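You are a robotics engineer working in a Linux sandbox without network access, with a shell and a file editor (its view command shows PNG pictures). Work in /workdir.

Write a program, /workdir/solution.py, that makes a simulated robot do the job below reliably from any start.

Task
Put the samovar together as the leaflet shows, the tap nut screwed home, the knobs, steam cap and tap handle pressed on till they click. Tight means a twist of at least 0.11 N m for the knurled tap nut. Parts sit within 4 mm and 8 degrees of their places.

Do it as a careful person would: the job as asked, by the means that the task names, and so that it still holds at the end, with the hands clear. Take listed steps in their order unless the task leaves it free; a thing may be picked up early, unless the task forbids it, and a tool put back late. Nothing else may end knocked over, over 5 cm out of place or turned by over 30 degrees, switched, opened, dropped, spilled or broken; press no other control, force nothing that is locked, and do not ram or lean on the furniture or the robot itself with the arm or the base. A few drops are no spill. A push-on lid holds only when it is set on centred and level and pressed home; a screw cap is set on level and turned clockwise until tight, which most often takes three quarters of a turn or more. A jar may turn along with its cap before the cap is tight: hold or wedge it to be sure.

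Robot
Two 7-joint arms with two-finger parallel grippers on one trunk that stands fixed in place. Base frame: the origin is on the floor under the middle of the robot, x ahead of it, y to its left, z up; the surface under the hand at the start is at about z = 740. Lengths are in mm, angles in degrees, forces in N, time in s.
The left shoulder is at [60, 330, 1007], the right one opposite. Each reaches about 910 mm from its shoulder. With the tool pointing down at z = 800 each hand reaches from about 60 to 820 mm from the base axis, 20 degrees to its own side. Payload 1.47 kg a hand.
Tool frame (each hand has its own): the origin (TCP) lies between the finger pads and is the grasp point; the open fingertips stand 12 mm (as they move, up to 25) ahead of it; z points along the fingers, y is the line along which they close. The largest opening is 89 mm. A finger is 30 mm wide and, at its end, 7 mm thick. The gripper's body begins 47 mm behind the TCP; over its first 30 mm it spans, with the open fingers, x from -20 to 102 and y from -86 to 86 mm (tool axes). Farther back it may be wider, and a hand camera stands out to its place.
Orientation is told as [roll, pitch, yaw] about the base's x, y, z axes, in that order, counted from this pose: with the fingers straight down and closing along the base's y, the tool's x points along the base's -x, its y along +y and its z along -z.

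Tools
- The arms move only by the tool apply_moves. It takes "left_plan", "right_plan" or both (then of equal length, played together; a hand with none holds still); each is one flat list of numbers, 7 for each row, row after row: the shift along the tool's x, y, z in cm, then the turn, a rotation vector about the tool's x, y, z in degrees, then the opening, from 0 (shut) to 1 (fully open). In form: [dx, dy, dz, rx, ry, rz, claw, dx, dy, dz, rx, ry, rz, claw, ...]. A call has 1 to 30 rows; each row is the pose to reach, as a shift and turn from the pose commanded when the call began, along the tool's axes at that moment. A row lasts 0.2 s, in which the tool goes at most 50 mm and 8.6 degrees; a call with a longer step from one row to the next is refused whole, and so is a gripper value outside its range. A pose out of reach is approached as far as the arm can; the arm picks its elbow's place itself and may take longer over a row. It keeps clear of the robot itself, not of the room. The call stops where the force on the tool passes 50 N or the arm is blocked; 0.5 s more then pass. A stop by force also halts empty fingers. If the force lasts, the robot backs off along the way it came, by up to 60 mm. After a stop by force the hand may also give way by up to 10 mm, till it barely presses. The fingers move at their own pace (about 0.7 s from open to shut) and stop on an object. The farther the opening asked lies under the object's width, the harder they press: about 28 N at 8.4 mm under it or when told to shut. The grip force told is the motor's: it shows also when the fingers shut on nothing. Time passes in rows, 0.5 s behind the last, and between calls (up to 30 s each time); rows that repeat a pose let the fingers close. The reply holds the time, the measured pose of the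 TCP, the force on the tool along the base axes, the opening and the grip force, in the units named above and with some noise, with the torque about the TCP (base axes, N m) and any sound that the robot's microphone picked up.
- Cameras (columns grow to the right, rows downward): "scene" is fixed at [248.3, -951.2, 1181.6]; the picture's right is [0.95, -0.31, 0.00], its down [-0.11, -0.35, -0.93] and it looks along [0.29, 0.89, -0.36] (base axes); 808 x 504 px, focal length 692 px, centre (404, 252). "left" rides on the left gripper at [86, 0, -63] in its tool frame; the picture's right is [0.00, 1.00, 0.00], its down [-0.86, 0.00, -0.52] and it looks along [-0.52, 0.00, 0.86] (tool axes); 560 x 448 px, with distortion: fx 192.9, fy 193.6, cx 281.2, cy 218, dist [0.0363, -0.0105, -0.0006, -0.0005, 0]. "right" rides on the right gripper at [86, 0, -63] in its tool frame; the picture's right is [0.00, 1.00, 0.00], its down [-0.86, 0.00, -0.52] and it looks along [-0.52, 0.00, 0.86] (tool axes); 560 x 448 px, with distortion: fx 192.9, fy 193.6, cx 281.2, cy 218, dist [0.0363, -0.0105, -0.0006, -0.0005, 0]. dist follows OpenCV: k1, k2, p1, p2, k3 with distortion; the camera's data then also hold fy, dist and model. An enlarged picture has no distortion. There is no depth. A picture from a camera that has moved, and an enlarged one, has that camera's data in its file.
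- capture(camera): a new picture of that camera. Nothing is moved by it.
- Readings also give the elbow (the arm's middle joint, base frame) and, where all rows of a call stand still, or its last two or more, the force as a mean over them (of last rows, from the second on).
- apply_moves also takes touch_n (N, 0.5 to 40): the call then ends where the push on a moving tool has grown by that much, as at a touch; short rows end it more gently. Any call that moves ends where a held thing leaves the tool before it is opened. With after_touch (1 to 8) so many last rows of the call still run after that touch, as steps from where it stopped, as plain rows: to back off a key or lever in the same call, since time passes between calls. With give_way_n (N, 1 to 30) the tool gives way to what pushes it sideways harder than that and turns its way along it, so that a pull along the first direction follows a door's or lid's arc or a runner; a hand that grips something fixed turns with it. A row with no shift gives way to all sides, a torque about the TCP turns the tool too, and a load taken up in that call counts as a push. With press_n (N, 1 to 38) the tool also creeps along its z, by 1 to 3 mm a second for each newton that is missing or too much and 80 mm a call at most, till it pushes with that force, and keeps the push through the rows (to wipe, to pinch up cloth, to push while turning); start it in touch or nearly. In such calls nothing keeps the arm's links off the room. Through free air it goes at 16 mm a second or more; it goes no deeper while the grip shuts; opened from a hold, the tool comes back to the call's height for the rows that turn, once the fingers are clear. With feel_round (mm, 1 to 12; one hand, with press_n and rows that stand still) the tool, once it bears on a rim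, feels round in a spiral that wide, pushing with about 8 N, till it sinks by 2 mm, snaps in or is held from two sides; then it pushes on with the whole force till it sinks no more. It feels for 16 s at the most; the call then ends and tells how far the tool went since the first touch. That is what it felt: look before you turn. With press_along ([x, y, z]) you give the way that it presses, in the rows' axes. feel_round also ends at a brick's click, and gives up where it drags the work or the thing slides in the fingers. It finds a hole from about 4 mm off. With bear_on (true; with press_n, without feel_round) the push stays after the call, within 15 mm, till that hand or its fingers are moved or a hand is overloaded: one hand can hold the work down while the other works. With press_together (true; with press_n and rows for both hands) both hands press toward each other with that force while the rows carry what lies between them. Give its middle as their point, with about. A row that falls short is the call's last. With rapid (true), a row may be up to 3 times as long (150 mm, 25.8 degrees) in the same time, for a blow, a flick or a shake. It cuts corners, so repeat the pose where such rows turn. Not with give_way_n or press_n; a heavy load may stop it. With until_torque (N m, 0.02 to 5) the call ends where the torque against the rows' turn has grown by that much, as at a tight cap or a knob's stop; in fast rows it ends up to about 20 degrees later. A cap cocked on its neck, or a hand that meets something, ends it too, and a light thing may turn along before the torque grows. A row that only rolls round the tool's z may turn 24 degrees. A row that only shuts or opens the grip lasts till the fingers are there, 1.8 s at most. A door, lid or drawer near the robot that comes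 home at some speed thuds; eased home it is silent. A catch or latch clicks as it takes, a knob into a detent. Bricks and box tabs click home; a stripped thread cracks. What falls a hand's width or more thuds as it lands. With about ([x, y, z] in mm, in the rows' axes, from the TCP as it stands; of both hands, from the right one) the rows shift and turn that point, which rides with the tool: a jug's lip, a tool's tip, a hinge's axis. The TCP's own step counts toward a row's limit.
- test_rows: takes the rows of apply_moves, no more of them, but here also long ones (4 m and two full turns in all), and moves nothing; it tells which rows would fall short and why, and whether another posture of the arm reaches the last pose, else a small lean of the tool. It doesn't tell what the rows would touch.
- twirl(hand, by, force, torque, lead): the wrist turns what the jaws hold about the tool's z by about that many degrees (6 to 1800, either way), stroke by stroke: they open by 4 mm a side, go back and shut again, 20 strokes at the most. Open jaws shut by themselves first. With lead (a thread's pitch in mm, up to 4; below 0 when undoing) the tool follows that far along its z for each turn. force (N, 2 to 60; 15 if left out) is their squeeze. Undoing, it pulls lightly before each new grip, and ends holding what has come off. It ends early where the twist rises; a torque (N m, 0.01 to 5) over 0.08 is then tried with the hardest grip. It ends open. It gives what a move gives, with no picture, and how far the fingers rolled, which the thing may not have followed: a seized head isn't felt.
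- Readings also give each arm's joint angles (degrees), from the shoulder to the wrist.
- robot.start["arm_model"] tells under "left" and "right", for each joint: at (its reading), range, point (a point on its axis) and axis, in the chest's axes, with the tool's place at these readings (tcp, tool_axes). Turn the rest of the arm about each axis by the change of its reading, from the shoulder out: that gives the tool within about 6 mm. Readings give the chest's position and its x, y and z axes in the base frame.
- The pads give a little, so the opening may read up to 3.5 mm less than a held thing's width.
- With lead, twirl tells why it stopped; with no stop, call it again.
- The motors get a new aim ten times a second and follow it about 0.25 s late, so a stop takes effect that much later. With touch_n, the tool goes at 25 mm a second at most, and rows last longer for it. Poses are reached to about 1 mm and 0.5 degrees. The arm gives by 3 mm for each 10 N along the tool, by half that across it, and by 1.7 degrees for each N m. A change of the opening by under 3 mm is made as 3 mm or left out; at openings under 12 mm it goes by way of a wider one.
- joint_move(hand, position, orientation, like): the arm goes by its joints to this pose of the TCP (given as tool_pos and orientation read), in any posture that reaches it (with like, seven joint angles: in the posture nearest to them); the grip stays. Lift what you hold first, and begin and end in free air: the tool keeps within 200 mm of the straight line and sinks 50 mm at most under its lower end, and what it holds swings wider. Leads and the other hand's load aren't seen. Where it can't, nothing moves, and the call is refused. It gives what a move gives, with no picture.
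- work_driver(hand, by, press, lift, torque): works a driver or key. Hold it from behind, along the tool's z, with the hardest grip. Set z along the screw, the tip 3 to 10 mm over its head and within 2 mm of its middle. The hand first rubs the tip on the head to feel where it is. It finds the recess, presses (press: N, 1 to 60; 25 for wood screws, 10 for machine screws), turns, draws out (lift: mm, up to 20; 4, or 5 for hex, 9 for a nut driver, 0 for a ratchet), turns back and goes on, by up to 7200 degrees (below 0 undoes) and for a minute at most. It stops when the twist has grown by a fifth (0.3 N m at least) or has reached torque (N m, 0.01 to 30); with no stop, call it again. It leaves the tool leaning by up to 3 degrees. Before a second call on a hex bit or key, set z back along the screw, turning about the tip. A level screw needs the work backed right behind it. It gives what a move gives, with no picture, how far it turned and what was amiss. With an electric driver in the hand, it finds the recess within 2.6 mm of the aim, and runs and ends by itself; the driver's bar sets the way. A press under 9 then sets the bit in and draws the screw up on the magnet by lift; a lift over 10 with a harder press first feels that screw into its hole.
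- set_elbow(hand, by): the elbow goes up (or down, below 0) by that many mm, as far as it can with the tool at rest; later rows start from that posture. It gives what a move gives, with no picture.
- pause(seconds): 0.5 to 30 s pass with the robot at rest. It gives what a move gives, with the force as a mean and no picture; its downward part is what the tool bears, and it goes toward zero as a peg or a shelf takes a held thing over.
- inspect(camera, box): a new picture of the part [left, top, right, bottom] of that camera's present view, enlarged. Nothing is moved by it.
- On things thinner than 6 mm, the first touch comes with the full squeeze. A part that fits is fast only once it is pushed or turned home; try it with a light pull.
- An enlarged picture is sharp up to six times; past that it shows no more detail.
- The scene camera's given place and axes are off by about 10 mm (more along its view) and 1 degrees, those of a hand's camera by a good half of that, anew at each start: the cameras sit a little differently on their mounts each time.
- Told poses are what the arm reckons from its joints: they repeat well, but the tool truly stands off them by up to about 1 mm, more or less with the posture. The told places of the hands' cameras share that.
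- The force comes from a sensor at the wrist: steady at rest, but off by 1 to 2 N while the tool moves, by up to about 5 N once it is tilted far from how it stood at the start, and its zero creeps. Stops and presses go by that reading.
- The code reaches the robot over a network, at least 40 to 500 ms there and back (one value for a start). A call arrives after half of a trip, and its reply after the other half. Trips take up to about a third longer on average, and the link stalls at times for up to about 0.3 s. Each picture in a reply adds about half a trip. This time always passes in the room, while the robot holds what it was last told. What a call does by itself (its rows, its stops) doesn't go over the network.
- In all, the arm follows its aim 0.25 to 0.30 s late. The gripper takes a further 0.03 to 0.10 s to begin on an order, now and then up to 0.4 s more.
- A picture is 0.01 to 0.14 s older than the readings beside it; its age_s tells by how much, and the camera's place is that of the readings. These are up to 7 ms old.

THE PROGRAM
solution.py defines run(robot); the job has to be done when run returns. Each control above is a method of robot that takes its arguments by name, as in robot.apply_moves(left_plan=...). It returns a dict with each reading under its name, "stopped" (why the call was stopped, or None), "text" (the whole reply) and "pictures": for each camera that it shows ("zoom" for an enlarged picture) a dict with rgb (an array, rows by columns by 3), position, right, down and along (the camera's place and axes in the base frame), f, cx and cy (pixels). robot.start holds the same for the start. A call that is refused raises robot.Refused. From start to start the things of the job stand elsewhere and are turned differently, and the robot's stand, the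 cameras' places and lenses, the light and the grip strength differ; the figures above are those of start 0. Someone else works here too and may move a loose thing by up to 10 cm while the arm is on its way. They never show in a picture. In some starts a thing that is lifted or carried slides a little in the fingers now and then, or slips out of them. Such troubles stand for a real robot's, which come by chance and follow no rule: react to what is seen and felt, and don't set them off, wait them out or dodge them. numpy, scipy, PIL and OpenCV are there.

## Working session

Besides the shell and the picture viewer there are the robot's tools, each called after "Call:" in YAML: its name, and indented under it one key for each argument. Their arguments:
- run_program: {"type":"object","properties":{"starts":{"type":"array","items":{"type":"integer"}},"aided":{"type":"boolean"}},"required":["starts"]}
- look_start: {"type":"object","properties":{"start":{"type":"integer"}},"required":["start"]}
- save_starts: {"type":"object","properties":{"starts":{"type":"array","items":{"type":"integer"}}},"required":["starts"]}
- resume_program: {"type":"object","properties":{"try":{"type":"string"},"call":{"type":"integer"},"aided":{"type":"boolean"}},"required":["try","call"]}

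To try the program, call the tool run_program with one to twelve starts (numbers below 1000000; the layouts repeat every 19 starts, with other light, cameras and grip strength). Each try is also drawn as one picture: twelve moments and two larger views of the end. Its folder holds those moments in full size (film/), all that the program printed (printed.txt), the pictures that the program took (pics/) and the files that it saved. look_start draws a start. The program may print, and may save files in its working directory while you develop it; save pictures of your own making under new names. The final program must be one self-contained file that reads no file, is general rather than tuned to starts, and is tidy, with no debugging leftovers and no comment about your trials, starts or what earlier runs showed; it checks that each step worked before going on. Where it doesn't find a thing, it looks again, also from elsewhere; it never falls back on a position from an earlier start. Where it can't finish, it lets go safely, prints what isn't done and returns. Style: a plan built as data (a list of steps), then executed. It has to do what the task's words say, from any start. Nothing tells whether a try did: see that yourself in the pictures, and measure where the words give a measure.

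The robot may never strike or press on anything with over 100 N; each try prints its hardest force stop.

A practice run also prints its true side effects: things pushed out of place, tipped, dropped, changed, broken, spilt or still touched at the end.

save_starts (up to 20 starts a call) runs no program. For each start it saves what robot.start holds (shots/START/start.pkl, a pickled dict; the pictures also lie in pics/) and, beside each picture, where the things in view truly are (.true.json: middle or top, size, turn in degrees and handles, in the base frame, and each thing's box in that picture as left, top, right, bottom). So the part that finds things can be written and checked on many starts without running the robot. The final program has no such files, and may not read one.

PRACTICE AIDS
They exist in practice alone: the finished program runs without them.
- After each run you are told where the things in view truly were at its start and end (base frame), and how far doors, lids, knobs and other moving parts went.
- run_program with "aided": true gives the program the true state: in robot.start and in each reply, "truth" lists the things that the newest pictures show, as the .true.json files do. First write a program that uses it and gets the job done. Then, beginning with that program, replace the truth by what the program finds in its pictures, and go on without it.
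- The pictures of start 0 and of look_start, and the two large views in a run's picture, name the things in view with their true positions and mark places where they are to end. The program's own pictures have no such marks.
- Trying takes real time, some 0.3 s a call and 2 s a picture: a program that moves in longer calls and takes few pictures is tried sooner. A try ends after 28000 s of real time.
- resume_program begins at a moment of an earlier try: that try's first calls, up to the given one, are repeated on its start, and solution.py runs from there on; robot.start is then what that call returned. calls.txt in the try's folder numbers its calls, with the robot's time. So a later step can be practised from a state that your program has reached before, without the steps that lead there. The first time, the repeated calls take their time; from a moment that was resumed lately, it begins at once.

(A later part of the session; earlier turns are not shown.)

```bash
cd /workdir && cat src/i_job.py
```

```text
# ---------------------------------------------------------------- doing the steps

ATTEMPTS = 12
PROUD_MM, PLACED_MM, PLACED_DEGREES = 2.0, 3.4, 6.5
FAINT, GLIMPSED = 0.18, 0.33
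PECKS = (0.7, 1.6, 2.8)
THREAD_PITCH, STROKE, MOST_STROKES, TIGHT = 2.0, 100, 22, 0.16
CLICK_FORCE = 42.0


class Assembly:
    def __init__(self, robot):
        self.bench = Bench(robot)
        self.troubles = (Trouble, robot.Refused)

    def persist(self, action, *arguments):
        """Do the action; after a trouble, get clear and begin it anew."""
        for attempt in range(ATTEMPTS):
            try:
                if attempt:
                    self.get_clear()
                return action(*arguments)
            except self.troubles as trouble:
                reason = str(trouble)
                print(f"Trouble: {reason}")
        raise Trouble(reason)

    def get_clear(self):
        """Lift the working hand, put by what it holds, and see whether the samovar has moved."""
        bench = self.bench
        for hand in bench.hands:
            start = hand.tool
            if hand not in bench.parked and (hand.creep(20.0, 6.0) or hand.caught):
                hand.move(start, touch_n=8.0, pace=0.1, rest=0)
                if hand.held:
                    hand.held.astray, hand.held = True, None
                hand.open_to(hand.width + 15)
                hand.play([hand.tool] * 6, give_way_n=3.0)
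                hand.creep(60.0, 6.0)
            if hand.cramped:
                bench.unwind(hand)
            if hand.held:
                self.put_by(hand)
        if bench.body in bench.known():
            bench.find_body()

    def prepare(self):
        bench = self.bench
        for hand in bench.hands:
            self.persist(bench.survey, hand)
        self.persist(bench.find_body)
        for thing in bench.things:
            if thing.frame is None:
                with suppress(Trouble):
                    bench.look_for(thing)

    def do(self, step):
        thing = self.persist(self.place, step)
        self.bench.forget_mishaps()
        if step.fasten:
            self.persist(getattr(self, step.fasten), step, thing)

    def withdraw(self):
        for hand in self.bench.hands:
            with suppress(Trouble):
                if hand.held:
                    self.persist(self.put_by, hand)
                self.persist(self.bench.park, hand)

    # -------- where a part belongs

    def seat_of(self, step):
        return self.bench.seated(step.on).frame @ step.seat

    def aim(self, step, thing, height):
        """The pose at that height over the seat that is nearest to how the part is turned now."""
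        goal = max(seatings(thing, self.seat_of(step)), key=lambda frame: (frame * thing.frame)[:3, :3].sum())
        return shifted(like(thing, goal), height * EZ)

    def proud(self, step, thing):
        """How far the part stands above where it should come to rest."""
        return (thing.centre - thing.at(self.aim(step, thing, step.loose)).centre)[2]

    def sits(self, step, thing):
        goal = thing.at(self.aim(step, thing, step.loose))
        return (np.linalg.norm(thing.centre - goal.centre) < PLACED_MM
                and np.linalg.norm(difference(thing.frame, goal.frame)[3:]) < PLACED_DEGREES)

    # -------- from the tray to the seat

    def place(self, step):
        thing = self.part_for(step)
        if not self.sits(step, thing):
            transfer = self.way_for(step, thing)
            hand = transfer.hand
            self.pick(transfer)
            self.bring(step, hand, transfer.goal)
            self.set_in(step, hand)
            self.let_go(hand)
            if not hand.clicks:
                self.check(step, thing, hand)
        thing.frame, thing.seated, thing.astray = self.seat_of(step), True, False
        return thing

    def part_for(self, step):
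        """A loose part of the step's kind; one that was lost over its seat may have dropped into it."""
        bench, seat = self.bench, self.seat_of(step)
        loose = [thing for thing in bench.things if thing.name == step.part and not thing.seated]
        for thing in loose:
            if thing.astray and np.linalg.norm((thing.frame - seat)[:2, 3]) < 40:
                thing.frame = self.aim(step, thing, step.loose)
                bench.study(thing, bench.nearest_hand(thing.centre))
            if thing not in bench.known():
                bench.look_for(thing)
        return min(loose, key=lambda thing: np.linalg.norm(thing.centre - seat[:3, 3]))

    def way_for(self, step, thing):
        """A way to take the part to its seat; first it is stood up, or things are rearranged, if need be."""
        bench, seat = self.bench, self.seat_of(step)
        if lies_wrong(thing, seat) and not bench.study(thing, bench.nearest_hand(thing.centre)):
            bench.look_for(thing)
        for _ in range(6):
            transfer = plan_advance(bench, thing, seat, step.hover)
            if transfer is None or transfer.cost > AWKWARD:
                transfer = plan_detour(bench, thing, seat, step.hover, transfer) or plan_clearing(bench, thing)
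            if transfer is None:
                break
            if transfer.thing is thing and self.sits(step, thing.at(shifted(transfer.goal, step.loose * EZ))):
                return transfer
            self.pick(transfer)
            self.put_down(transfer.hand, transfer.goal)
        bench.forget_mishaps()
        thing.astray = True
        raise Trouble(f"no hand can take the {thing.name} to its place")

    def pick(self, transfer):
        bench, hand, thing = self.bench, transfer.hand, transfer.thing
        tool = thing.frame @ transfer.grasp
        clear = thing.cloud[:, 2].max() + 14 - lowest(tool, hand_boxes(transfer.opening))
        bench.travel(hand, shifted(tool, clear * EZ), 15.0, transfer.opening)
        seen, doubt = thing.at(thing.frame), 3.0 if tool[2, 2] < -0.9 else 0.7
        spread = [doubt, doubt, 0.05, 0.1, 0.1, 3.0] if thing.lean < 2.5 else [doubt, doubt, 0.3, 1.0, 1.0, 3.0]
        if settle(seen, [hand.look_at(thing.cloud, 14.0)], spread, bench.known(thing), half=2 * doubt) < FOUND:
            thing.astray = True
            raise Trouble(f"the {thing.name} is no longer where it was")
        thing.frame = like(thing, seen.frame)
        tool = thing.frame @ transfer.grasp
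        hand.move(shifted(tool, (clear - 8) * EZ), tool, touch_n=8.0, rest=1)
        if hand.tool[2, 3] > tool[2, 3] + 3:
            bench.bumps.append(carry(hand.tool, [(0, side * (hand.width / 2 + 5), tip_ahead(hand.width))
                                                 for side in (-1, 1)]))
            thing.astray = True
            raise Trouble(f"something is in the fingers' way at the {thing.name}")
        hand.open_to(0)
        hold = inverse(hand.tool) @ thing.frame
        seen = thing.at(hand.tool @ shifted(hold, -carry(hold, thing.shape.centre)[1] * EY))
        view = hand.look_at(seen.cloud)
        least = FAINT if abs(hand.width - transfer.width + 0.5) < 1.5 else GLIMPSED
        if (not 0.6 * transfer.width < hand.width < transfer.width + 2.5
                or settle(seen, [view], spread, bench.known(thing), half=doubt) < least):
            hand.open_to(transfer.opening)
            hand.shunned.append(tool)
            thing.astray = True
            raise Trouble(f"the fingers missed the {thing.name}")
        hand.held, hand.hold, hand.gap = thing, inverse(view.tool) @ like(thing, seen.frame), hand.width
        hand.rise(15)
        if hand.width < transfer.width - 3.5:
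            raise Trouble(f"the fingers have a poor hold on the {thing.name}")

    def follow_slide(self, hand, view):
        """Take note if the view shows that the held part has slid or swung between the pads."""
        thing, others, across = hand.held, self.bench.known(hand.held), view.tool[:3, 1]
        down = unit(across * across[2] - EZ)
        pads = pose(carry(view.tool, (tip_ahead(hand.width) - 8) * EZ), np.c_[np.cross(across, down), across, down])
        still, slid = thing.at(view.tool @ hand.hold), thing.at(view.tool @ hand.hold)
        fit([still], [view], [0.2] * 6, others, reaches=(0.7, 0.4))
        score = settle(slid, [view], [0.5, 0.1, 4.0, 0.2, 4.0, 0.5], others, half=9.0, axes=(down,),
                       turns=[turn(across, angle) for angle in (0, -4, 4, -8, 8, -12, 12)], pivot=pads)
        if (score > max(GLIMPSED, (likeness(still, [view], others) or 1.0) + 0.09)
                and np.linalg.norm(slid.cloud - still.cloud, axis=1).mean() > 1.0):
            hand.hold = inverse(view.tool) @ like(still, slid.frame)
        thing.frame = hand.tool @ hand.hold

    def see_base(self, step, view):
        """Bring the samovar's place up to date by the thing that the part goes on; tells whether it is seen."""
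        base = self.bench.seated(step.on)
        seen, play = base.at(base.frame), {"body": 4, "lid": 8}.get(base.name, 0)
        if settle(seen, [view], [2.0, 2.0, 0.01, 0.01, 0.01, 0.01 + play / 4], self.bench.known(base), half=4.0,
                  turns=yaws(play, 1)) < GLIMPSED:
            return False
        motion = seen.frame @ inverse(base.frame) if base.name == "body" else pose((seen.frame - base.frame)[:3, 3])
        self.bench.move_samovar(motion)
        base.frame = seen.frame
        return True

    def bring(self, step, hand, goal):
        """Carry the held part over the samovar, and once that is seen, down to where the camera sees the seat."""
        bench, thing, base = self.bench, hand.held, self.bench.seated(step.on)
        over = self.aim(step, thing.at(goal), step.hover) @ inverse(hand.hold)
        side = min((-1, 1), key=lambda side: np.linalg.norm(over[:3, 3] + side * over[:3, 1] - hand.shoulder))
        over = shifted(inverse(base.frame) @ over @ pose(side * step.aside * EY), step.slide)
        depth = bench.body.cloud[:, 2].max() + 10 - thing.at(base.frame @ over @ hand.hold).cloud[:, 2].min()
        bench.travel(hand, shifted(base.frame @ over, max(depth, 0.0) * EZ))
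        seen = depth > 0 and bench.see_samovar([hand.look_at(bench.body.cloud)])
        if seen:
            hand.go(base.frame @ over, touch_n=8.0)
        if seen or depth <= 0:
            rim = carry(base.frame, base.shape.lathes[0].corners(20.0))
            seen |= self.see_base(step, hand.look_at(rim) if step.aside else self.look_ahead(step, hand))
        if not seen:
            raise Trouble(f"the place of the {thing.name} is not to be seen")

    def look_ahead(self, step, hand):
        """A view of the held part and of its seat."""
        thing = hand.held
        view = hand.look_at(np.vstack([thing.cloud, thing.at(self.aim(step, thing, 0)).cloud]),
                            40.0 if thing.name == "fire tube" else 8.0)
        self.follow_slide(hand, view)
        return view

    def line_up(self, step, hand):
        """Bring the held part over its seat, looking again after each move."""
        thing = hand.held
        for _ in range(3):
            if np.abs(difference(self.aim(step, thing, step.hover), thing.frame)).max() < 3.0:
                return
            hand.go(self.aim(step, thing, step.hover) @ inverse(hand.hold), pace=0.4)
            view = self.look_ahead(step, hand)
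            if not step.aside:
                self.see_base(step, view)

    def lower(self, step, hand, force, aside, hop=0.0):
        """Lower the held part gently, a little aside and after a hop; tells whether it got down to its seat."""
        thing = hand.held
        tools = [shifted(self.aim(step, thing, step.loose + height), aside) @ inverse(hand.hold)
                 for height in (self.proud(step, thing) + hop, -3.0)]
        hand.move(*[shifted(hand.tool, hop * EZ)] * (hop > 0), *tools, touch_n=force, pace=0.06, rest=0)
        return hand.clicks or self.proud(step, thing) < PROUD_MM

    def set_in(self, step, hand):
        """Lower the held part into its seat; where it catches, try in wider and wider rings round it."""
        thing = hand.held
        for radius in PECKS:
            self.line_up(step, hand)
            if self.lower(step, hand, 3.0, 0.0) or self.lower(step, hand, 8.0, 0.0):
                return
            self.look_ahead(step, hand)
            for angle in (0, 180, 60, 240, 120, 300):
                if self.lower(step, hand, 5.0, radius * turn(EZ, angle)[:, 0], hop=2.5):
                    return
        slide = self.bench.seated(step.on).frame[:3, :3] @ step.slide
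        over = self.aim(step, thing, step.hover) @ inverse(hand.hold)
        hand.go(over, shifted(over, slide), pace=0.3)
        raise Trouble(f"the {thing.name} does not go into its place")

    def let_go(self, hand):
        hand.held = None
        hand.open_to(hand.width + 11)
        hand.rise(30)

    def check(self, step, thing, hand):
        """Look whether the part that was felt to rest in its seat is there; in doubt, from all sides."""
        bench, seat = self.bench, self.aim(step, thing, step.loose)
        thing.frame = seat
        view = hand.look_at(thing.cloud, 12.0)
        if settle(thing, [view], [2, 2, 0.3, 1, 1, 3], bench.known(thing), half=3.0) > FOUND and self.sits(step, thing):
            return
        thing.frame = seat
        bench.find_body()
        thing.frame = seat = self.aim(step, thing, step.loose)
        if not bench.study(thing, hand) and not bench.search_round(thing, thing.centre, 200):
            thing.frame = seat
        if not self.sits(step, thing):
            raise Trouble(f"the {thing.name} does not sit in its place")

    # -------- onto the tray

    def put_down(self, hand, goal):
        bench, thing = self.bench, hand.held
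        try:
            bench.travel(hand, shifted(goal, 15 * EZ) @ inverse(hand.hold))
        except Trouble:
            bench.bumps.append(bench.under(thing.at(goal))[None])
            raise
        self.follow_slide(hand, hand.look_at(thing.cloud))
        hand.creep(bench.floor(thing.centre) - thing.cloud[:, 2].min() - 4.0, 2.5)
        self.let_go(hand)
        if thing.lean < 15:
            thing.frame = restings(thing, np.r_[thing.frame[:2, 3], bench.floor(thing.centre)], 15)[0]
        if not bench.study(thing, hand):
            bench.look_for(thing)

    def put_by(self, hand):
        """Put what the hand holds down on a free spot."""
        bench, thing = self.bench, hand.held
        for spot in bench.free_spots(thing, thing.centre) if thing else ():
            goals = restings(thing, spot, 45 * (thing.lean < 45))
            cost, goal = best_put(round_goal(bench, thing, goals[0]), hand, inverse(hand.hold), hand.width, goals,
                                  hand.wrist_angle(hand.tool), 20.0)
            if cost < np.inf:
                self.put_down(hand, goal)
                break
        if hand.held:
            bench.forget_mishaps()
            raise Trouble(f"there is no room to put the {thing.name} down")

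    # -------- fastening

    def click(self, step, thing):
        """Press on the part with the shut fingertips, harder and harder, till it is heard to click."""
        bench = self.bench
        if not any(hand.clicks for hand in bench.hands):
            hand, tool = plan_work(bench, thing, thing.shape.height, 0.0)
            bench.travel(hand, shifted(tool, 12 * EZ), opening=0.0)
            rest = hand.force
            hand.creep(-20.0, 3.0)
            for _ in range(14):
                push = hand.force - rest
                if hand.clicks or np.linalg.norm(push) > CLICK_FORCE:
                    break
                sink = np.clip((CLICK_FORCE + 2 - np.linalg.norm(push)) * 0.3, 1.0, 5.0)
                if hand.move(shifted(hand.tool, [*(0.15 * push[:2]), -sink]), pace=0.06):
                    break
            hand.rise(50)
        if not any(hand.clicks for hand in bench.hands):
            raise Trouble(f"the {thing.name} has not clicked")
        for hand in bench.hands:
            hand.clicks = 0

    def screw(self, step, thing):
        """Turn the nut clockwise, stroke by stroke, till the wrist feels that it is tight."""
        bench, width = self.bench, HOLDS[thing.name].width
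        hand, tool = plan_work(bench, thing, HOLDS[thing.name].low, width + 10, STROKE)
        axis = thing.frame[:3, 3]

        def at(angle, sunk):
            return shifted(turned(tool, axis, turn(EZ, -angle)), (step.loose - min(sunk, step.loose)) * EZ)

        bench.travel(hand, at(0, thing.sunk), opening=width + 10)
        for _ in range(MOST_STROKES):
            rest = hand.twist(axis)
            hand.open_to(0)
            if abs(hand.width - width) > 3.0:
                hand.open_to(width + 10)
                raise Trouble(f"the fingers missed the {thing.name}")
            hand.move(*[at(angle, thing.sunk + 1.5) for angle in range(5, STROKE + 1, 5)], until_torque=0.09)
            angle = -difference(hand.tool, tool)[5]
            thing.sunk += THREAD_PITCH * angle / 360
            tight = angle < STROKE - 4 or hand.twist(axis) - rest > 0.06
            hand.open_to(width + 10)
            hand.go(*[at(back, thing.sunk) for back in np.linspace(angle, 0, int(angle / 7.5) + 2)[1:]])
            if tight and self.tighten(hand, [at(angle, thing.sunk) for angle in range(4, 64, 4)], axis):
                hand.rise(45)
                return
        raise Trouble(f"the {thing.name} does not get tight")

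    def tighten(self, hand, tools, axis):
        """Turn on in small steps; tells whether the twist held at more than is asked for."""
        start, opening, rest, twists = hand.tool, hand.opening, hand.twist(axis), [0.0]
        hand.open_to(0)
        for tool in tools:
            hand.move(tool)
            twists.append(hand.twist(axis) - rest)
            if min(twists[-2:]) > TIGHT or len(twists) > 3 and max(twists[-3:]) < 0.06:
                break
        hand.open_to(opening)
        if np.mean(twists[-2:]) > TIGHT or len(twists) > len(tools) and np.mean(twists[-8:]) > 0.12:
            return True
        hand.go(start)
        return False


def run(robot):
    assembly, remaining = Assembly(robot), list(PLAN)
    try:
        assembly.prepare()
        while remaining:
            assembly.do(remaining[0])
            remaining.pop(0)
        print("The samovar is put together.")
    except Trouble as trouble:
        print(f"Given up: {trouble}.  Not done: {', '.join(step.part for step in remaining)}.")
    assembly.withdraw()
```

```bash
cd /workdir && cat src/h_grasp.py
```

```text
# ---------------------------------------------------------------- choosing a grasp

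LARGEST_TURN = 95.0
EASY, AWKWARD = 5.5, 8.0

# Choices, each led by its cost: how far the tool leans; how much wider the fingers open, how much higher they grip.
LEANS = ((0, 0), (2, 10), (3.6, 18), (5, 25), (6.4, 32))
TURNING_LEANS = ((0, 35), (0, 60), (0.5, 33), (0.5, 62), (0.5, 38), (0.5, 57), (1, 45), (1, 20))
SQUEEZES = ((0, 20, 0), (1.2, 10, 0), (2.5, 14, 3), (4.5, 9, 3), (7, 5, 0), (9, 5, 3))


@dataclass
class Transfer:
    """A way to take a thing to a goal.  grasp is the tool's pose in the thing's frame."""
    cost: float
    hand: Hand
    thing: Thing
    grasp: np.ndarray
    width: float
    opening: float
    goal: np.ndarray


class Surroundings:
    """What stands round a place, and what it costs a hand to come straight down there."""

    def __init__(self, bench, thing, place, above=-np.inf):
        cloud = bench.cloud(thing)
        self.cloud = cloud[(np.linalg.norm(cloud[:, :2] - place[:2], axis=1) < 380) & (cloud[:, 2] > above)]
        self.floor, self.costs = bench.floor(place), {}

    def cost(self, hand, tool, opening, hover=20.0):
        key = hand, opening, tuple(np.rint(tool[:3].ravel() * 50))
        if key not in self.costs:
            strain = max(hand.strain(tool), hand.strain(shifted(tool, hover * EZ)))
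            self.costs[key] = strain if strain == np.inf else strain + self.crowding(hand, tool, opening)
        return self.costs[key]

    def lets_shut(self, tool, opening, width):
        """Whether nothing else lies where the pads pass as they shut."""
        tip = tip_ahead(width)
        swept = np.sort([[(-16, side * (width / 2 + 1.5), tip - 38), (16, side * (opening / 2 + 2), tip + 0.5)]
                         for side in (-1, 1)], axis=1)
        return needed_lift(tool, swept, self.cloud, 0.0, 0.0) <= 0

    def crowding(self, hand, tool, opening):
        wrist = local(tool, hand.wrist(tool))
        boxes = np.vstack([hand_boxes(opening), [[wrist - 50, wrist + 50]]])
        if tool[2, 2] < -0.45 and lowest(tool, boxes) > self.floor - 0.5:
            for margin, penalty in ((12.0, 0), (6.0, 0.7), (3.0, 2), (1.0, 5)):
                if needed_lift(tool, boxes, self.cloud, margin, 0.0) <= 0:
                    return penalty + angle_between(tool[:3, 2], -EZ) / 30 + 12 * abs(tool[2, 1])
        return np.inf


def standing_grasps(thing, lean):
    """The ways to take an upright thing with the tool leaning so much: cost, grasp and width."""
    hold = HOLDS[thing.name]
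    for pitch, azimuth in product(sorted({-lean, lean}), range(0, 360, 180 if hold.symmetry == 180 else ROUND)):
        rotation = turn(EZ, azimuth) @ turn(EY, pitch) @ FINGERS_DOWN
        rim = np.sign(pitch) * min(8.0, lean / 3) * (hold.high - hold.low < 13)
        tips = (hold.low + (14 - abs(rim)) * np.sin(np.radians(lean))) * EZ + rim * rotation[:, 0]
        yield 0.0, pose(tips - tip_ahead(hold.width) * rotation[:, 2], rotation), hold.width


def lying_grasps(thing, lean, goal):
    """The ways to take a lying thing, as deep between the pads as the floor allows, here and at the goal."""
    hold, (across, deep) = HOLDS[thing.name], (grid(14, 0.5) + [0, 14, 0]).T[:2]
    ways = hold.lying or [(0, (hold.low + hold.high) / 2, 0, hold.width, 0)]
    for way, pitch, flip in product(ways[:1] if lean > 18 else ways, sorted({-lean, lean}), (0, 180)):
        cost, along, beside, width, yaw = way
        level = thing.frame[:3, :3].T @ turn(EZ, heading(thing.frame[:3, 2]))
        rotation = level @ turn(EZ, yaw + flip) @ turn(EY, pitch) @ FINGERS_DOWN
        tips = along * EZ + np.c_[across, deep] @ rotation.T[[0, 2]]
        depth = np.minimum(np.minimum(15 - np.abs(across), deep), 7) - (np.abs(across) + deep) / 100
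        depth[across * np.sign(beside) < abs(beside)] = 0
        for up in (thing.frame[2, :3], goal[2, :3]):
            depth[tips @ up - 15.5 * abs(up @ rotation[:, 0]) < (thing.shape.cloud @ up).min() + 0.6] = 0
        if depth.max() > 1.5:
            grasp = pose(tips[depth.argmax()] - tip_ahead(width) * rotation[:, 2], rotation)
            yield cost + 3 * max(0.0, 2.5 - depth.max()), grasp, width


def best_put(there, hand, grasp, width, goals, wrist, hover):
    """The cheapest of the goals for a hand with that grasp, and its cost."""
    costs = [there.cost(hand, goal @ grasp, min(width + 10, FULL_OPENING), hover) for goal in goals]
    costs = [cost if cost == np.inf else cost + abs(hand.wrist_angle(goal @ grasp) - wrist) / 150
             for cost, goal in zip(costs, goals)]
    return min(costs), goals[int(np.argmin(costs))]


def round_goal(bench, thing, goal):
    return Surroundings(bench, thing, thing.at(goal).centre, thing.at(goal).cloud[:, 2].min() + 4)


def plan_transfer(bench, thing, goals, hover=20.0, limit=np.inf):
    """The cheapest way to take the thing from where it is to one of the goals; None if all cost over the limit."""
    if HOLDS[thing.name].symmetry == ROUND and thing.lean > 20:
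        thing.frame = thing.frame @ pose(rotation=turn(EZ, heading(thing.frame[2, :3]) - 90))
    goals = goals()
    here, there = Surroundings(bench, thing, thing.centre), round_goal(bench, thing, goals[0])
    upright, best = thing.lean < 45, None
    turning = not upright and abs(thing.at(goals[0]).lean - thing.lean) > 30
    leans = TURNING_LEANS if turning else LEANS
    grasps = {lean: list(standing_grasps(thing, lean) if upright else lying_grasps(thing, lean, goals[0]))
              for _, lean in leans}
    for (squeeze, spare, higher), (slant, lean), hand in product(SQUEEZES, leans, bench.hands):
        for rank, grasp, width in () if turning and higher else grasps[lean]:
            rank += squeeze + slant + 0.5 * (hand in bench.parked)
            if rank < limit:
                grasp, opening = shifted(grasp, higher * thing.frame[2, :3]), min(width + spare, FULL_OPENING)
                cost = rank + here.cost(hand, thing.frame @ grasp, opening)
                if cost < limit and here.lets_shut(thing.frame @ grasp, opening, width):
                    wrist = hand.wrist_angle(thing.frame @ grasp)
                    put, goal = best_put(there, hand, grasp, width, goals, wrist, hover)
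                    cost += put + abs(wrist - hand.wrist_angle(hand.tool)) / 300
                    if cost < limit:
                        best, limit = Transfer(cost, hand, thing, grasp, width, opening, goal), cost
    return best


def lies_wrong(thing, seat):
    return abs(thing.lean - thing.at(seat).lean) > 45


def plan_advance(bench, thing, seat, hover, spots=4, limit=np.inf):
    """The transfer to the seat or, for a thing that lies, the one that stands it up on the tray; or None."""
    if not lies_wrong(thing, seat):
        return plan_transfer(bench, thing, lambda: seatings(thing, seat), hover, limit)
    transfers = [plan_transfer(bench, thing, lambda: restings(thing, spot, LARGEST_TURN), limit=limit)
                 for spot in [bench.under(thing), *bench.free_spots(thing, thing.centre)[:spots]]]
    return min(filter(None, transfers), key=lambda transfer: transfer.cost, default=None)


def plan_detour(bench, thing, seat, hover, direct):
    """A move to a free spot from which the thing is got on more easily; else the direct transfer."""
    best, worst_leg = direct, direct.cost - 2.5 if direct else np.inf
    alike = HOLDS[thing.name].symmetry == ROUND and thing.lean < 20
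    for spot in bench.free_spots(thing, (2 * thing.centre + seat[:3, 3]) / 3)[:14]:
        for turns in [slice(None)] if alike else [slice(k, k + 1) for k in range(0, 360 // ROUND, 2)]:
            first = worst_leg > EASY and plan_transfer(bench, thing, lambda: restings(thing, spot)[turns], limit=worst_leg)
            if first:
                frame, thing.frame = thing.frame, first.goal
                second = plan_advance(bench, thing, seat, hover, spots=0, limit=worst_leg)
                thing.frame = frame
                if second:
                    best, worst_leg = first, max(first.cost, second.cost) - 0.5
    return best


def plan_clearing(bench, thing):
    """A move that takes a close neighbour away from the thing, or None."""
    def gap(other):
        return np.linalg.norm((other.cloud - thing.centre)[:, :2], axis=1).min() - other.shape.height / 2

    for other in sorted(bench.known(thing, bench.fittings), key=gap):
        for spot in bench.free_spots(other, other.centre) if gap(other) < 80 and not other.seated else ():
            if np.linalg.norm(spot - thing.centre) > 180:
                transfer = plan_transfer(bench, other, lambda: restings(other, spot))
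                if transfer:
                    return transfer
    return None


def like(thing, frame):
    """The frame; for a round thing, spun about its axis to be as like the thing's own as can be."""
    if HOLDS[thing.name].symmetry != ROUND:
        return frame
    return pose(frame[:3, 3], swing(thing.frame[:3, 2], frame[:3, 2]) @ thing.frame[:3, :3])


def seatings(thing, seat):
    """All poses in which the thing fills that seat."""
    flips = [pose()] + [pose(thing.shape.height * EZ, turn(EX, 180))] * (thing.name == "grip")
    return [seat @ flip @ pose(rotation=turn(EZ, angle))
            for flip in flips for angle in range(0, 360, HOLDS[thing.name].symmetry)]


def restings(thing, spot, raised=0.0):
    """Poses of the thing on a spot, turned all round, with its axis raised by up to that many degrees."""
    axis = unit(np.cross(thing.frame[:3, 2], EZ)) if thing.lean < 179 else thing.frame[:3, 0]
    tipped = thing.at(turned(thing.frame, thing.centre, turn(axis, min(raised, thing.lean))))
    frame = shifted(tipped.frame, spot - np.r_[tipped.centre[:2], tipped.cloud[:, 2].min()])
    return [turned(frame, spot, turn(EZ, yaw)) for yaw in range(0, 360, ROUND)]


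def plan_work(bench, thing, height, opening, sweep=0):
    """A hand, and its pose with the fingertips at that height on a seated part, free to turn clockwise."""
    tips = carry(thing.frame, height * EZ)
    there, best = Surroundings(bench, thing, tips, tips[2]), (np.inf, None, None)
    for (rank, lean), hand, side in product(LEANS, bench.hands, (-1, 1)):
        for azimuth in range(0, 360, 10) if rank < best[0] else ():
            slant = turn(EY, side * lean) @ FINGERS_DOWN
            grasp = pose(6 * np.sin(np.radians(lean)) * EZ - tip_ahead(opening) * slant[:, 2], slant)
            tools = [pose(tips, bench.body.frame[:3, :3] @ turn(EZ, azimuth - angle)) @ grasp
                     for angle in range(0, sweep + 1, 10)]
            cost = (rank + np.mean([there.cost(hand, tool, opening) for tool in tools]) + 2 * (hand in bench.parked)
                    + abs(hand.wrist_angle(tools[0]) - hand.wrist_angle(hand.tool)) / (300 + 10 * sweep))
            if cost < best[0]:
                best = cost, hand, tools[0]
    if best[1] is None:
        raise Trouble(f"no hand can work on the {thing.name}")
    return best[1:]
```

```bash
cd /workdir && cat src/g_bench.py
```

```text
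# ---------------------------------------------------------------- the bench: what is where

FOUND, CONFIRMED = 0.42, 0.5
LARGE_PARTS = ("lid", "teapot", "fire tube", "crown")
SURVEY = ((130, 0, 340, 90), (50, 25, 320, -110), (-40, 20, 320, 110), (-125, 12, 320, -110))
WOOD = np.array([195.0, 152.0, 113.0])
LEAFLET_SLOPE, LEAFLET_DEPTH = 1.9, 140.0


class Bench:
    """What the robot knows of the table, and how its hands get about over it."""

    def __init__(self, robot):
        self.hands = [Hand(robot, "left"), Hand(robot, "right")]
        names = sorted(["body"] + [step.part for step in PLAN], key=lambda name: -SHAPES[name].radius)
        self.things = [Thing(name, SHAPES[name], seated=name == "body") for name in names]
        self.body = self.things[0]
        self.fittings = Thing("fittings", FITTINGS)
        self.trays = []
        self.fixtures = [rod(hand.shoulder - 280 * EZ, hand.shoulder + 60 * EZ, 75, PALE).skin(15.0)[0]
                         for hand in self.hands]
        self.bumps = []
        self.parked = set()

    def known(self, *but):
        return [thing for thing in (*self.things, self.fittings)
                if thing.frame is not None and not thing.astray and thing not in but]

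    def seated(self, name):
        return next(thing for thing in self.things if thing.seated and thing.name == name)

    def forget_mishaps(self):
        self.bumps.clear()
        for hand in self.hands:
            hand.shunned.clear()

    def move_samovar(self, motion):
        for thing in self.things:
            if thing.seated:
                thing.frame = motion @ thing.frame

    def floor(self, points):
        return TABLE_Z + TRAY_FLOOR * np.any([beyond_tray(tray, points) < 0 for tray in self.trays], axis=0)

    def under(self, thing):
        return np.r_[thing.centre[:2], self.floor(thing.centre)]

    def ground(self, thing):
        """Put a loose thing that was seen about at the height of the tray or table right on it."""
        lies, axis = HOLDS[thing.name].lies if thing.name in HOLDS else 0.0, thing.frame[:3, 2]
        if thing.lean < 2.5:
            thing.frame = turned(thing.frame, thing.centre, swing(axis, EZ))
        elif abs(thing.lean - lies) < 2.5:
            thing.frame = pose(thing.centre, turn(EZ, heading(axis) + 90) @ turn(EX, lies)) @ pose(-thing.shape.centre)
        height = (thing.cloud[:, 2] - self.floor(thing.centre)).min()
        if -3.5 < height < (2.0 if round(thing.lean) in (0, lies) else 0.0):
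            thing.frame = shifted(thing.frame, -height * EZ)

    def cloud(self, *but):
        return np.vstack(self.fixtures + self.bumps + [thing.cloud for thing in self.known(*but)])

    def free_spots(self, thing, near):
        """Places with room for the thing, on the trays or on the table between them; best first."""
        spots = np.vstack([carry(tray, grid(110, 22)) for tray in (*self.trays, np.mean(self.trays, axis=0))])
        spots[:, 2] = self.floor(spots)
        room = KDTree(self.cloud(thing)[:, :2]).query(spots[:, :2])[0]
        need = max(38.0, np.linalg.norm((thing.cloud - thing.centre)[:, :2], axis=1).max() + 10)
        chosen = []
        for k in np.argsort(np.linalg.norm((spots - near)[:, :2], axis=1) / 8 - np.minimum(room, need + 15)):
            if room[k] > need and all(np.linalg.norm(spots[k] - spot) > 60 for spot in chosen):
                chosen.append(spots[k])
        return chosen

    def nearest_hand(self, point):
        return min(self.hands, key=lambda hand: np.linalg.norm(hand.shoulder - point) + 60 * (hand in self.parked))

    def travel(self, hand, goal, margin=10.0, opening=FULL_OPENING):
        """Take the hand to the goal, once the other hand is out of the way."""
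        for other in self.hands:
            if other is not hand:
                self.park(other)
        if hand.wound_up and not hand.held:
            self.unwind(hand)
        self.parked.discard(hand)
        self.cross(hand, goal, margin, opening)

    def cross(self, hand, goal, margin, opening=FULL_OPENING):
        """Go up, over all that stands or may have been put near the way, and feel the way down.

        Empty fingers go to the opening on the way.
        """
        if hand.caught:
            raise Trouble(f"the {hand.side} hand is caught")
        widths = [hand.width] if hand.held else np.linspace(hand.width, opening, 3)
        boxes, cloud = np.vstack([hand_boxes(width) for width in widths]), self.cloud(hand.held)
        load = (carry(hand.hold, hand.held.shape.cloud) if hand.held
                else np.vstack([corners for width in widths for corners in hand_boxes(width)[:2]]))
        boxes = np.vstack([boxes, [[load.min(0), load.max(0)]]])
        tops = [(thing.centre, 170, thing.cloud[:, 2].max()) for thing in self.known(hand.held) if not thing.seated]
        if self.body in self.known() and np.linalg.norm((goal - hand.tool)[:2, 3]) > 130:
            tops.append((self.body.centre, 220, self.body.cloud[:, 2].max()))
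        way, heights = hand.way_to(goal), []
        for tool in way:
            top = max([TABLE_Z + TRAY_RIM_Z] + [z for at, near, z in tops if np.linalg.norm((at - tool[:3, 3])[:2]) < near])
            lift = needed_lift(tool, boxes, cloud, margin, top + margin - lowest(tool, boxes))
            heights.append(max(tool[2, 3] + lift, hand.least_height(tool)))
        heights = np.max([heights, [*heights[1:], goal[2, 3]], [way[0][2, 3], *heights[:-1]]], axis=0)
        if not hand.held:
            heights = np.maximum(heights, [tool[2, 3] for tool in way])
        heights = np.minimum(np.maximum.accumulate(heights), np.maximum.accumulate(heights[::-1])[::-1])
        raised = [shifted(tool, (height - tool[2, 3]) * EZ) for tool, height in zip(way, heights)]
        if heights[0] > way[0][2, 3] + 1:
            hand.go(raised[0], near=40.0, rest=0)
        if not hand.held:
            hand.opening = opening
        hand.go(*raised[1:], near=40.0 if heights[-1] > goal[2, 3] + 1 else margin - 7)
        if heights[-1] > goal[2, 3] + 1:
            hand.go(goal, near=margin - 7, touch_n=8.0)

    def park(self, hand):
        if hand not in self.parked:
            wrist = np.clip(hand.wrist_angle(hand.tool), -120, 120)
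            rotation = turn(EZ, hand.sign * 30 + 180 - wrist) @ FINGERS_DOWN
            self.cross(hand, pose(hand.shoulder + [270, hand.sign * 155, 70], rotation), 25.0)
            self.parked.add(hand)

    def unwind(self, hand):
        with suppress(Trouble):
            self.park(hand)
        with suppress(hand.robot.Refused):
            hand.unwind()

    def visit(self, hand, point, *how):
        """Take the camera to a viewpoint of that point, or as near over it as there is room."""
        tool = hand.viewpoint(point, *how)
        lift = needed_lift(tool, hand_boxes(FULL_OPENING), self.cloud(hand.held), 24.0, 0.0)
        self.travel(hand, shifted(tool, lift * EZ), 24.0)

    def round_trip(self, hand, point, distance):
        """Visit three viewpoints round the point, yielding at each."""
        for wrist in np.array([110, 0, -110]) * (1 if hand.wrist_angle(hand.tool) > 0 else -1):
            self.visit(hand, point, distance, wrist)
            yield

    def find_tray(self, hand):
        for ahead, aside in ((390, -30), (500, -30), (300, 60)):
            near = np.r_[hand.shoulder[:2] + [ahead, hand.sign * aside], TABLE_Z]
            self.visit(hand, near, 420, hand.sign * 135)
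            view = View(hand.picture((0, 0, 560, 448)), hand.mount, hand.width)
            table = view.colours(near + grid(280, 10) + [90, -50 * hand.sign, 0])
            wood = table[np.argsort(table[:, 2] / table[:, 0])][len(table) // 8:len(table) // 2]
            hand.mount.balance = WOOD / np.median(wood, axis=0)
            middle, _ = tray_region(view, near)
            if middle is not None:
                return np.r_[middle, TABLE_Z]
        raise Trouble(f"no tray is to be seen on the {hand.side}")

    def survey(self, hand):
        """Look at this hand's tray from all round; find its camera's true place, and the things."""
        middle, views = self.find_tray(hand), []
        for wrist, pitch, distance, aside in SURVEY:
            self.visit(hand, middle, distance, hand.sign * wrist, pitch, hand.sign * aside)
            views.append(hand.look_round())
        tray = fit_tray(views, middle[:2])
        if tray is None:
            raise Trouble(f"the tray on the {hand.side} could not be measured")
        self.trays.append(tray)
        ground = carry(tray, grid(200, 4))
        beyond = beyond_tray(tray, ground)
        self.fixtures.append(ground[np.abs(beyond + 3) < 3] + TRAY_RIM_Z * EZ)
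        hand.mount.balance = WOOD / np.median(np.vstack([view.colours(ground[beyond > 10]) for view in views]), axis=0)
        if hand.sign < 0:
            self.fittings.frame = tray @ pose(FITTINGS_AT)
            self.find_leaflet(tray, views)
        parts = [thing for thing in self.things[1:] if (thing.name in LARGE_PARTS) == (hand.sign > 0)]
        standing = [thing for thing in parts
                    if not HOLDS[thing.name].lies and self.locate(thing, views, tray[:3, 3], 240, usual=True)]
        for thing in standing:
            thing.frame[2, 3] = self.floor(thing.centre)
        fit(standing, views, [3, 3, 0.1, 0.1, 0.1, 3], self.known(), reaches=(2.5, 1.5, 1, 1), mount=hand.mount)
        for thing in parts:
            if thing in standing or self.locate(thing, views, tray[:3, 3], 240, usual=True):
                self.ground(thing)

    def find_leaflet(self, tray, views):
        """Keep clear of the leaflet, which leans away from the pale edge beyond the tray."""
        ground = carry(tray, grid(360, 6) + [525, 0, 0])
        seen = np.array([view.sees(ground, ()) for view in views])
        pale = np.array([view.colour_distance(ground, PALE) == 0 for view in views])
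        paper = ((pale | ~seen).all(0) & seen.any(0)).reshape(121, 121).astype(np.uint8)
        count, patches, sizes, _ = cv2.connectedComponentsWithStats(paper)
        for k in range(1, count):
            rows, columns = np.nonzero(patches == k)
            if sizes[k, cv2.CC_STAT_AREA] > 60 and np.abs(columns[rows < 50] - 60).min(initial=60) < 25:
                depth = 6.0 * np.maximum.accumulate(patches == k).cumsum(0).ravel()
                self.fixtures.append((ground + np.outer(depth, LEAFLET_SLOPE * EZ))[(depth > 0) & (depth < LEAFLET_DEPTH)])

    def locate(self, thing, views, middle, half, usual):
        """Search the views for the thing, lying the usual way or any way; tells whether it is found."""
        tilts = [turn(EX, HOLDS[thing.name].lies if thing.name in HOLDS else 0)] if usual else resting_ways(thing.shape)
        others = [other for other in self.known(thing) if not (thing.seated and other.seated)]
        found = search(thing, views, tilts, middle, half, self.floor, others)
        if found and found[0][0] > FOUND:
            thing.frame, thing.astray = found[0][1], False
            return True
        return False

    def samovar(self):
        """The body and all that sits on it, as one thing."""
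        if self.body.frame is None:
            return self.body
        lathes = [lathe.moved(inverse(self.body.frame) @ thing.frame)
                  for thing in self.things if thing.seated for lathe in thing.shape.lathes]
        return Thing("body", Shape(*lathes), self.body.frame, seated=True)

    def see_samovar(self, views):
        """Bring the samovar's place up to date; tells whether the views show it about where it was."""
        samovar = self.samovar()
        loose = [thing for thing in self.known() if not thing.seated]
        if settle(samovar, views, [2, 2, 0.01, 0.01, 0.01, 1], loose, half=6.0, turns=yaws(4, 1)) < CONFIRMED:
            return False
        self.move_samovar(samovar.frame @ inverse(self.body.frame))
        return True

    def find_body(self):
        """Find the samovar between the trays, and measure it and its lid's turn in views that hold all of it."""
        samovar, views = self.samovar(), []
        between = np.mean([tray[:3, 3] for tray in self.trays], axis=0) + 60 * EX
        middle = between if samovar.frame is None else samovar.frame[:3, 3]
        hand = self.nearest_hand(middle)
        for _ in self.round_trip(hand, middle + samovar.shape.centre, 330):
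            views.append(hand.look_round())
            if len(views) > 1 and self.locate(samovar, views, middle, 160, usual=True):
                self.ground(samovar)
                self.move_samovar(samovar.frame @ inverse(self.body.frame))
                for lid in (thing for thing in self.things if thing.seated and thing.name == "lid"):
                    settle(lid, views, [1, 1, 0.01, 0.01, 0.01, 3], self.known(lid), half=1.0, turns=yaws(40, 2))
                return
        raise Trouble("the samovar's body is not to be seen")

    def study(self, thing, hand):
        """Look at the thing closely from three sides; tells whether it is about where it was thought."""
        views = [hand.look_at(thing.cloud, 14.0)
                 for _ in self.round_trip(hand, thing.centre, 140 + thing.shape.radius)]
        seen = thing.at(thing.frame)
        turns = [turn(axis, angle) for axis in (EX, EY, EZ) for angle in (-14, -7, 7, 14)]
        if settle(seen, views, ANY_WAY, self.known(thing), half=5.0, turns=[np.eye(3), *turns]) < CONFIRMED:
            return False
        thing.frame, thing.astray = seen.frame, False
        self.ground(thing)
        return True

    def search_round(self, thing, middle, half):
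        """Look round a place from three sides; tells whether the thing is found there."""
        middle = np.r_[middle[:2], TABLE_Z]
        hand = self.nearest_hand(middle)
        views = [hand.look_round() for _ in self.round_trip(hand, middle, half + 120)]
        return any(self.locate(thing, views, middle, half, usual) and self.study(thing, hand) for usual in (True, False))

    def look_for(self, thing):
        """Search for a thing that is not where it was: near there first, then over the trays and between."""
        places = [(tray[:3, 3], 240) for tray in self.trays[::1 if thing.name in LARGE_PARTS else -1]]
        places.insert(1, ((places[0][0] + places[1][0]) / 2, 240))
        if thing.frame is not None:
            places.insert(0, (thing.centre, 160))
        if not any(self.search_round(thing, middle, half) for middle, half in places):
            thing.frame, thing.astray = None, False
            raise Trouble(f"the {thing.name} is not to be seen")
```

```bash
cd /workdir && cat src/e_hand.py src/f_plan.py
```

```text
# ---------------------------------------------------------------- the hands

FINGERS_DOWN = np.diag([-1.0, 1.0, -1.0])
ROW_MM, ROW_DEGREES, MOST_ROWS = 42.0, 8.2, 26
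WRIST_BACK, WRIST_OFFSET, WRIST_LIMIT = 247.0, 76.0, 165.0
ARM_SPAN, ARMS_APART = (165.0, 636.0), 185.0
ELBOW_UP = [0, -35, 0, 120, 0, 90, 0]


class Trouble(Exception):
    """Something did not go as planned."""


class Hand:
    def __init__(self, robot, side):
        self.robot, self.side = robot, side
        self.sign = 1 if side == "left" else -1
        self.reply = robot.start
        self.shoulder, self.other_shoulder = (
            np.add(robot.start["chest position"], robot.start["arm_model"][arm]["point"][0])
            for arm in ("left", "right")[::self.sign])
        self.lens = robot.start["pictures"][side]
        self.mount = Mount(inverse(self.tool) @ told_camera(self.lens), np.ones(3))
        self.opening = FULL_OPENING
        self.held = self.hold = self.gap = None
        self.clicks = 0
        self.cramped, self.shunned = False, []

    def reading(self, name):
        return np.array(self.reply[f"{self.side}_{name}"], float)

    @property
    def tool(self):
        roll, pitch, yaw = self.reading("orientation")
        return pose(self.reading("tool_pos"), turn(EZ, yaw) @ turn(EY, pitch) @ turn(EX, roll) @ FINGERS_DOWN)

    @property
    def width(self):
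        return float(self.reading("gripper_width"))

    @property
    def force(self):
        return self.reading("contact_force")

    @property
    def caught(self):
        """Whether more pulls on the hand than any part weighs."""
        return np.linalg.norm(self.force) > 8.5

    def twist(self, point):
        """The torque on the tool about the upright through that point."""
        return (self.reading("wrist_torque") + np.cross(self.tool[:3, 3] - point, self.force) / 1000)[2]

    def outward(self, tool):
        away = tool[:3, 3] - self.shoulder
        return unit(away - tool[:3, 2] * (away @ tool[:3, 2]))

    def wrist_angle(self, tool):
        """About where the last joint stands at that pose, counted about the tool's z."""
        return -heading(self.outward(tool) @ tool[:3, :3])

    def wrist(self, tool):
        return tool[:3, 3] - WRIST_BACK * tool[:3, 2] - WRIST_OFFSET * self.outward(tool)

    def strain(self, tool):
        """0 for a pose that the arm takes with ease, rising to infinity out of its reach."""
        arm, angle = self.wrist(tool) - self.shoulder, abs(self.wrist_angle(tool))
        span = np.linalg.norm(arm)
        apart = np.linalg.norm((carry(tool, -WRIST_BACK * EZ) - self.other_shoulder)[:2])
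        room = min(min(span, 2 * np.linalg.norm(arm[:2])) - ARM_SPAN[0], 2 * (apart - ARMS_APART))
        if room < 0 or span > ARM_SPAN[1] or angle > WRIST_LIMIT:
            return np.inf
        straight = 40 - angle_between(tool[:3, 2], tool[:3, 3] - self.shoulder)
        missed = sum(np.abs(np.delete(difference(tool, aim), 2)).max() < 35 for aim in self.shunned)
        return (max(0, span - ARM_SPAN[1] + 25) / 10 + max(0, 55 - room) / 10
                + max(0, angle - 135) / 20 + max(0, straight) / 3 + 10 * missed)

    def least_height(self, tool):
        """How high the tool has to pass that place, for the wrist to keep away from the shoulder."""
        arm = self.wrist(tool) - self.shoulder
        square = (ARM_SPAN[0] + 35) ** 2 - arm[:2] @ arm[:2]
        return tool[2, 3] - arm[2] + np.sqrt(square) if square > 0 else TABLE_Z

    def note(self, reply):
        self.reply = reply
        self.clicks += any(line.startswith("heard") and ("snap" in line or "click" in line)
                           for line in reply["text"].splitlines())
        if self.held:
            self.held.frame = self.tool @ self.hold
            if self.width < min(self.gap / 2, 5.0):
                lost, self.held = self.held, None
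                lost.astray = True
                raise Trouble(f"the {lost.name} slipped out of the fingers")
        return reply["stopped"]

    def rows(self, tools):
        back = inverse(self.tool)
        return [float(value) for tool in tools for value in (
            *(back @ tool)[:3, 3] / 10, *rotvec((back @ tool)[:3, :3]), self.opening / FULL_OPENING)]

    def play(self, tools, **options):
        return self.note(self.robot.apply_moves(**{f"{self.side}_plan": self.rows(tools)}, **options))

    def move(self, *waypoints, rest=2, pace=1.0, **options):
        """Go through the waypoints in straight lines; tells why the move was stopped, if it was."""
        tools, last = [], self.tool
        for waypoint in waypoints:
            step = difference(waypoint, last)
            count = int(max(np.linalg.norm(step[:3]) / ROW_MM, np.linalg.norm(step[3:]) / ROW_DEGREES) / pace) + 1
            tools += [nudged(last, step * (k + 1) / count) for k in range(count)]
            last = waypoint
        while tools:
            turned = [np.linalg.norm(difference(tool, self.tool)[3:]) > 165 for tool in tools[:MOST_ROWS]]
            count = turned.index(True) if any(turned) else len(turned)
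            batch, tools = tools[:count], tools[count:]
            stopped = self.play(batch + batch[-1:] * (0 if tools else rest), **options)
            if stopped:
                return stopped
            if tools:
                tools.insert(0, batch[-1])
        return None

    def go(self, *waypoints, near=3.0, **options):
        """A move through free air, which has to end that near to its aim."""
        for way in (waypoints, waypoints[-1:]):
            stopped = self.move(*way, **options)
            if stopped:
                self.shunned.append(waypoints[-1])
                raise Trouble(f"the {self.side} hand was {stopped}")
            if np.abs(difference(self.tool, way[-1])).max() < near:
                return
        self.cramped = True
        self.shunned.append(waypoints[-1])
        raise Trouble(f"the {self.side} hand fell short of its aim")

    @property
    def wound_up(self):
        return self.cramped or abs(self.reading("joint angles")[0]) > 120

    def unwind(self):
        """Lift the hand high, and take the arm to an easy posture by its joints."""
        rest, self.cramped = self.shoulder + [290, self.sign * 130, 110], False
        self.rise(rest[2] - self.tool[2, 3])
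        if self.tool[2, 3] > rest[2] - 50:
            self.note(self.robot.joint_move(hand=self.side, position=rest.tolist(), like=ELBOW_UP,
                                            orientation=[0, 0, heading(self.shoulder - rest)]))

    def creep(self, height, force):
        """Go slowly up, or down if the height is negative, till the hand or its load meets that force."""
        return self.move(shifted(self.tool, height * EZ), touch_n=force, pace=0.1, rest=0)

    def rise(self, height):
        self.move(shifted(self.tool, height * EZ), pace=0.4, rest=1)

    def open_to(self, opening):
        self.opening = float(np.clip(opening, 0, FULL_OPENING))
        self.play([self.tool])

    def way_to(self, goal):
        """Poses from here to the goal, with the wrist turning the way that its range allows."""
        start = self.tool
        joint = -self.sign * self.reading("joint angles")[6]
        now = joint + wrapped(self.wrist_angle(start) - joint)
        lean = rotvec(swing(start[:3, 2], goal[:3, 2]))
        roll = heading(goal[:3, 0] @ turn(lean, 1.0) @ start[:3, :3])
        roll += 360 * round((self.wrist_angle(goal) - now - roll) / 360)
        shift = goal[:3, 3] - start[:3, 3]
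        count = int(max(np.linalg.norm(shift[:2]) / 30, np.hypot(roll, np.linalg.norm(lean)) / (ROW_DEGREES - 0.2))) + 1
        return [pose(start[:3, 3] + s * shift, turn(lean, s) @ start[:3, :3] @ turn(EZ, s * roll))
                for s in np.linspace(0, 1, count + 1)]

    def picture(self, box):
        return self.robot.inspect(camera=self.side, box=[int(round(v)) for v in box])["pictures"]["zoom"]

    def look_round(self):
        """The camera's whole view ahead of the fingers, twice enlarged."""
        boxes = [(x, y, x + 288, y + 230) for x, y in product((0, 272), (0, 120))]
        return View(stitched([self.picture(box) for box in boxes]), self.mount, self.width)

    def look_at(self, points, margin=8.0):
        """An enlarged view that holds the points."""
        seen = local(self.tool @ self.mount.told @ self.mount.error, points)
        seen[:, 2] = np.maximum(seen[:, 2], 30)
        size = np.array(self.lens["rgb"].shape[1::-1])
        pixels = np.clip([self.lens["cx"], self.lens["cy"]] + self.lens["f"] * seen[:, :2] / seen[:, 2:], 0, size)
        extent = np.ptp(pixels, axis=0) + 2 * margin * self.lens["f"] / seen[:, 2].mean()
        half = size / 2 * np.clip((extent / size).max(), 1 / 6, 1)
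        middle = np.clip((pixels.min(0) + pixels.max(0)) / 2, half, size - half)
        return View(self.picture([*(middle - half), *(middle + half)]), self.mount, self.width)

    def viewpoint(self, point, distance, wrist, pitch=10.0, aside=0.0):
        """The pose from which the camera looks down on a point, with the wrist about at that angle."""
        rotation = turn(EZ, heading(point - self.shoulder) + 180 - wrist) @ turn(EY, pitch) @ FINGERS_DOWN
        eye = point - rotation @ (distance * unit(np.array([-0.35, 0, 1])) + aside * EY)
        best, inward = pose(eye - rotation @ self.mount.told[:3, 3], rotation), unit((self.shoulder - point) * [1, 1, 0])
        pull = min(range(-200, 400, 20), key=lambda pull: self.strain(shifted(best, pull * inward)) + abs(pull) / 25)
        return shifted(best, pull * inward)


# ---------------------------------------------------------------- the plan

ROUND = 15


@dataclass(frozen=True)
class Hold:
    """How a kind of part is gripped: across `width`, between the heights `low` and `high` on it.

    It looks the same after a turn by `symmetry`, and leans by `lies` when it rests on its tray.
    `lying` lists the ways to take it then, each as a cost, the pads' place along its axis, their least
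    shift aside from it, the width between them and their turn from the axis.
    """
    width: float
    low: float
    high: float
    symmetry: int = ROUND
    lies: float = 0.0
    lying: tuple = ()


HOLDS = {
    "drip bowl": Hold(58, 18, 27),
    "tap cone": Hold(10, 26, 46),
    "tap nut": Hold(27, 1.5, 12),
    "tap handle": Hold(5.7, 20, 34, symmetry=180, lies=103,
                       lying=((0, 27, 0, 31.5, 0), (2, 19, 0, 31.5, 0), (2, 35, 0, 31.5, 0), (3, -5, 0, 17, 0))),
    "grip": Hold(18, 31, 31, lies=90,
                 lying=((0, 31, 0, 18, 0), (2, 19, 0, 18, 0), (2, 43, 0, 18, 0),
                        *[(3, 31, beside, 62, 90) for beside in (-2, 2, -11, 11)])),
    "fire tube": Hold(42, 115, 140),
    "basket": Hold(12.8, 63.5, 74),
    "lid": Hold(52, 17, 30, symmetry=360),
    "steam cap": Hold(17, 1.5, 10),
    "knob": Hold(20, 5, 20),
    "crown": Hold(76, 20, 42),
    "teapot": Hold(54, 59, 70, symmetry=360),
    "strainer": Hold(53, 37, 45),
    "teapot lid": Hold(16.5, 15.5, 29),
}


@dataclass(frozen=True, eq=False)
class Step:
    """One part put in its place.

    seat is the part's place in the frame of the thing that it goes `on`.  The part comes down from
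    `hover` mm above its seat, after a level move from `slide` if something hangs over the seat.
    A part that hides its seat is held `aside` for the look.  A part that has to be fastened rests
    `loose` mm above its seat until then.
    """
    part: str
    on: str
    seat: np.ndarray
    hover: float
    fasten: str = ""
    loose: float = 0.0
    slide: tuple = (0, 0, 0)
    aside: float = 0.0


ALONG_Y = turn(EX, -90)
PLAN = [
    Step("drip bowl", "body", pose(RING_AT + 5.8 * EZ), 7.5, slide=(0, -24, 0)),
    Step("tap cone", "body", pose(TAP_AT + 66 * EZ), 34),
    Step("tap nut", "tap cone", pose(14 * EZ), 47, fasten="screw", loose=6),
    Step("tap handle", "tap cone", pose(35 * EZ), 25, fasten="click", loose=1.5),
    Step("grip", "body", pose((-FORK_X, -31, FORK_Z), ALONG_Y), 22),
    Step("grip", "body", pose((FORK_X, -31, FORK_Z), ALONG_Y), 22),
    Step("fire tube", "body", pose(52 * EZ), 20),
    Step("basket", "fire tube", pose(78 * EZ), 76),
    Step("lid", "body", pose(144 * EZ), 70, aside=95),
    Step("steam cap", "lid", pose((0, VENT_Y, BOSS_Z)), 21, fasten="click", loose=1),
    Step("knob", "lid", pose((-PIN_X, 0, BOSS_Z)), 21, fasten="click", loose=1),
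    Step("knob", "lid", pose((PIN_X, 0, BOSS_Z)), 21, fasten="click", loose=1),
    Step("crown", "fire tube", pose(128 * EZ), 40),
    Step("teapot", "crown", pose(32 * EZ), 20, aside=70),
    Step("strainer", "teapot", pose(34 * EZ), 50),
    Step("teapot lid", "strainer", pose(38 * EZ), 26),
]
```

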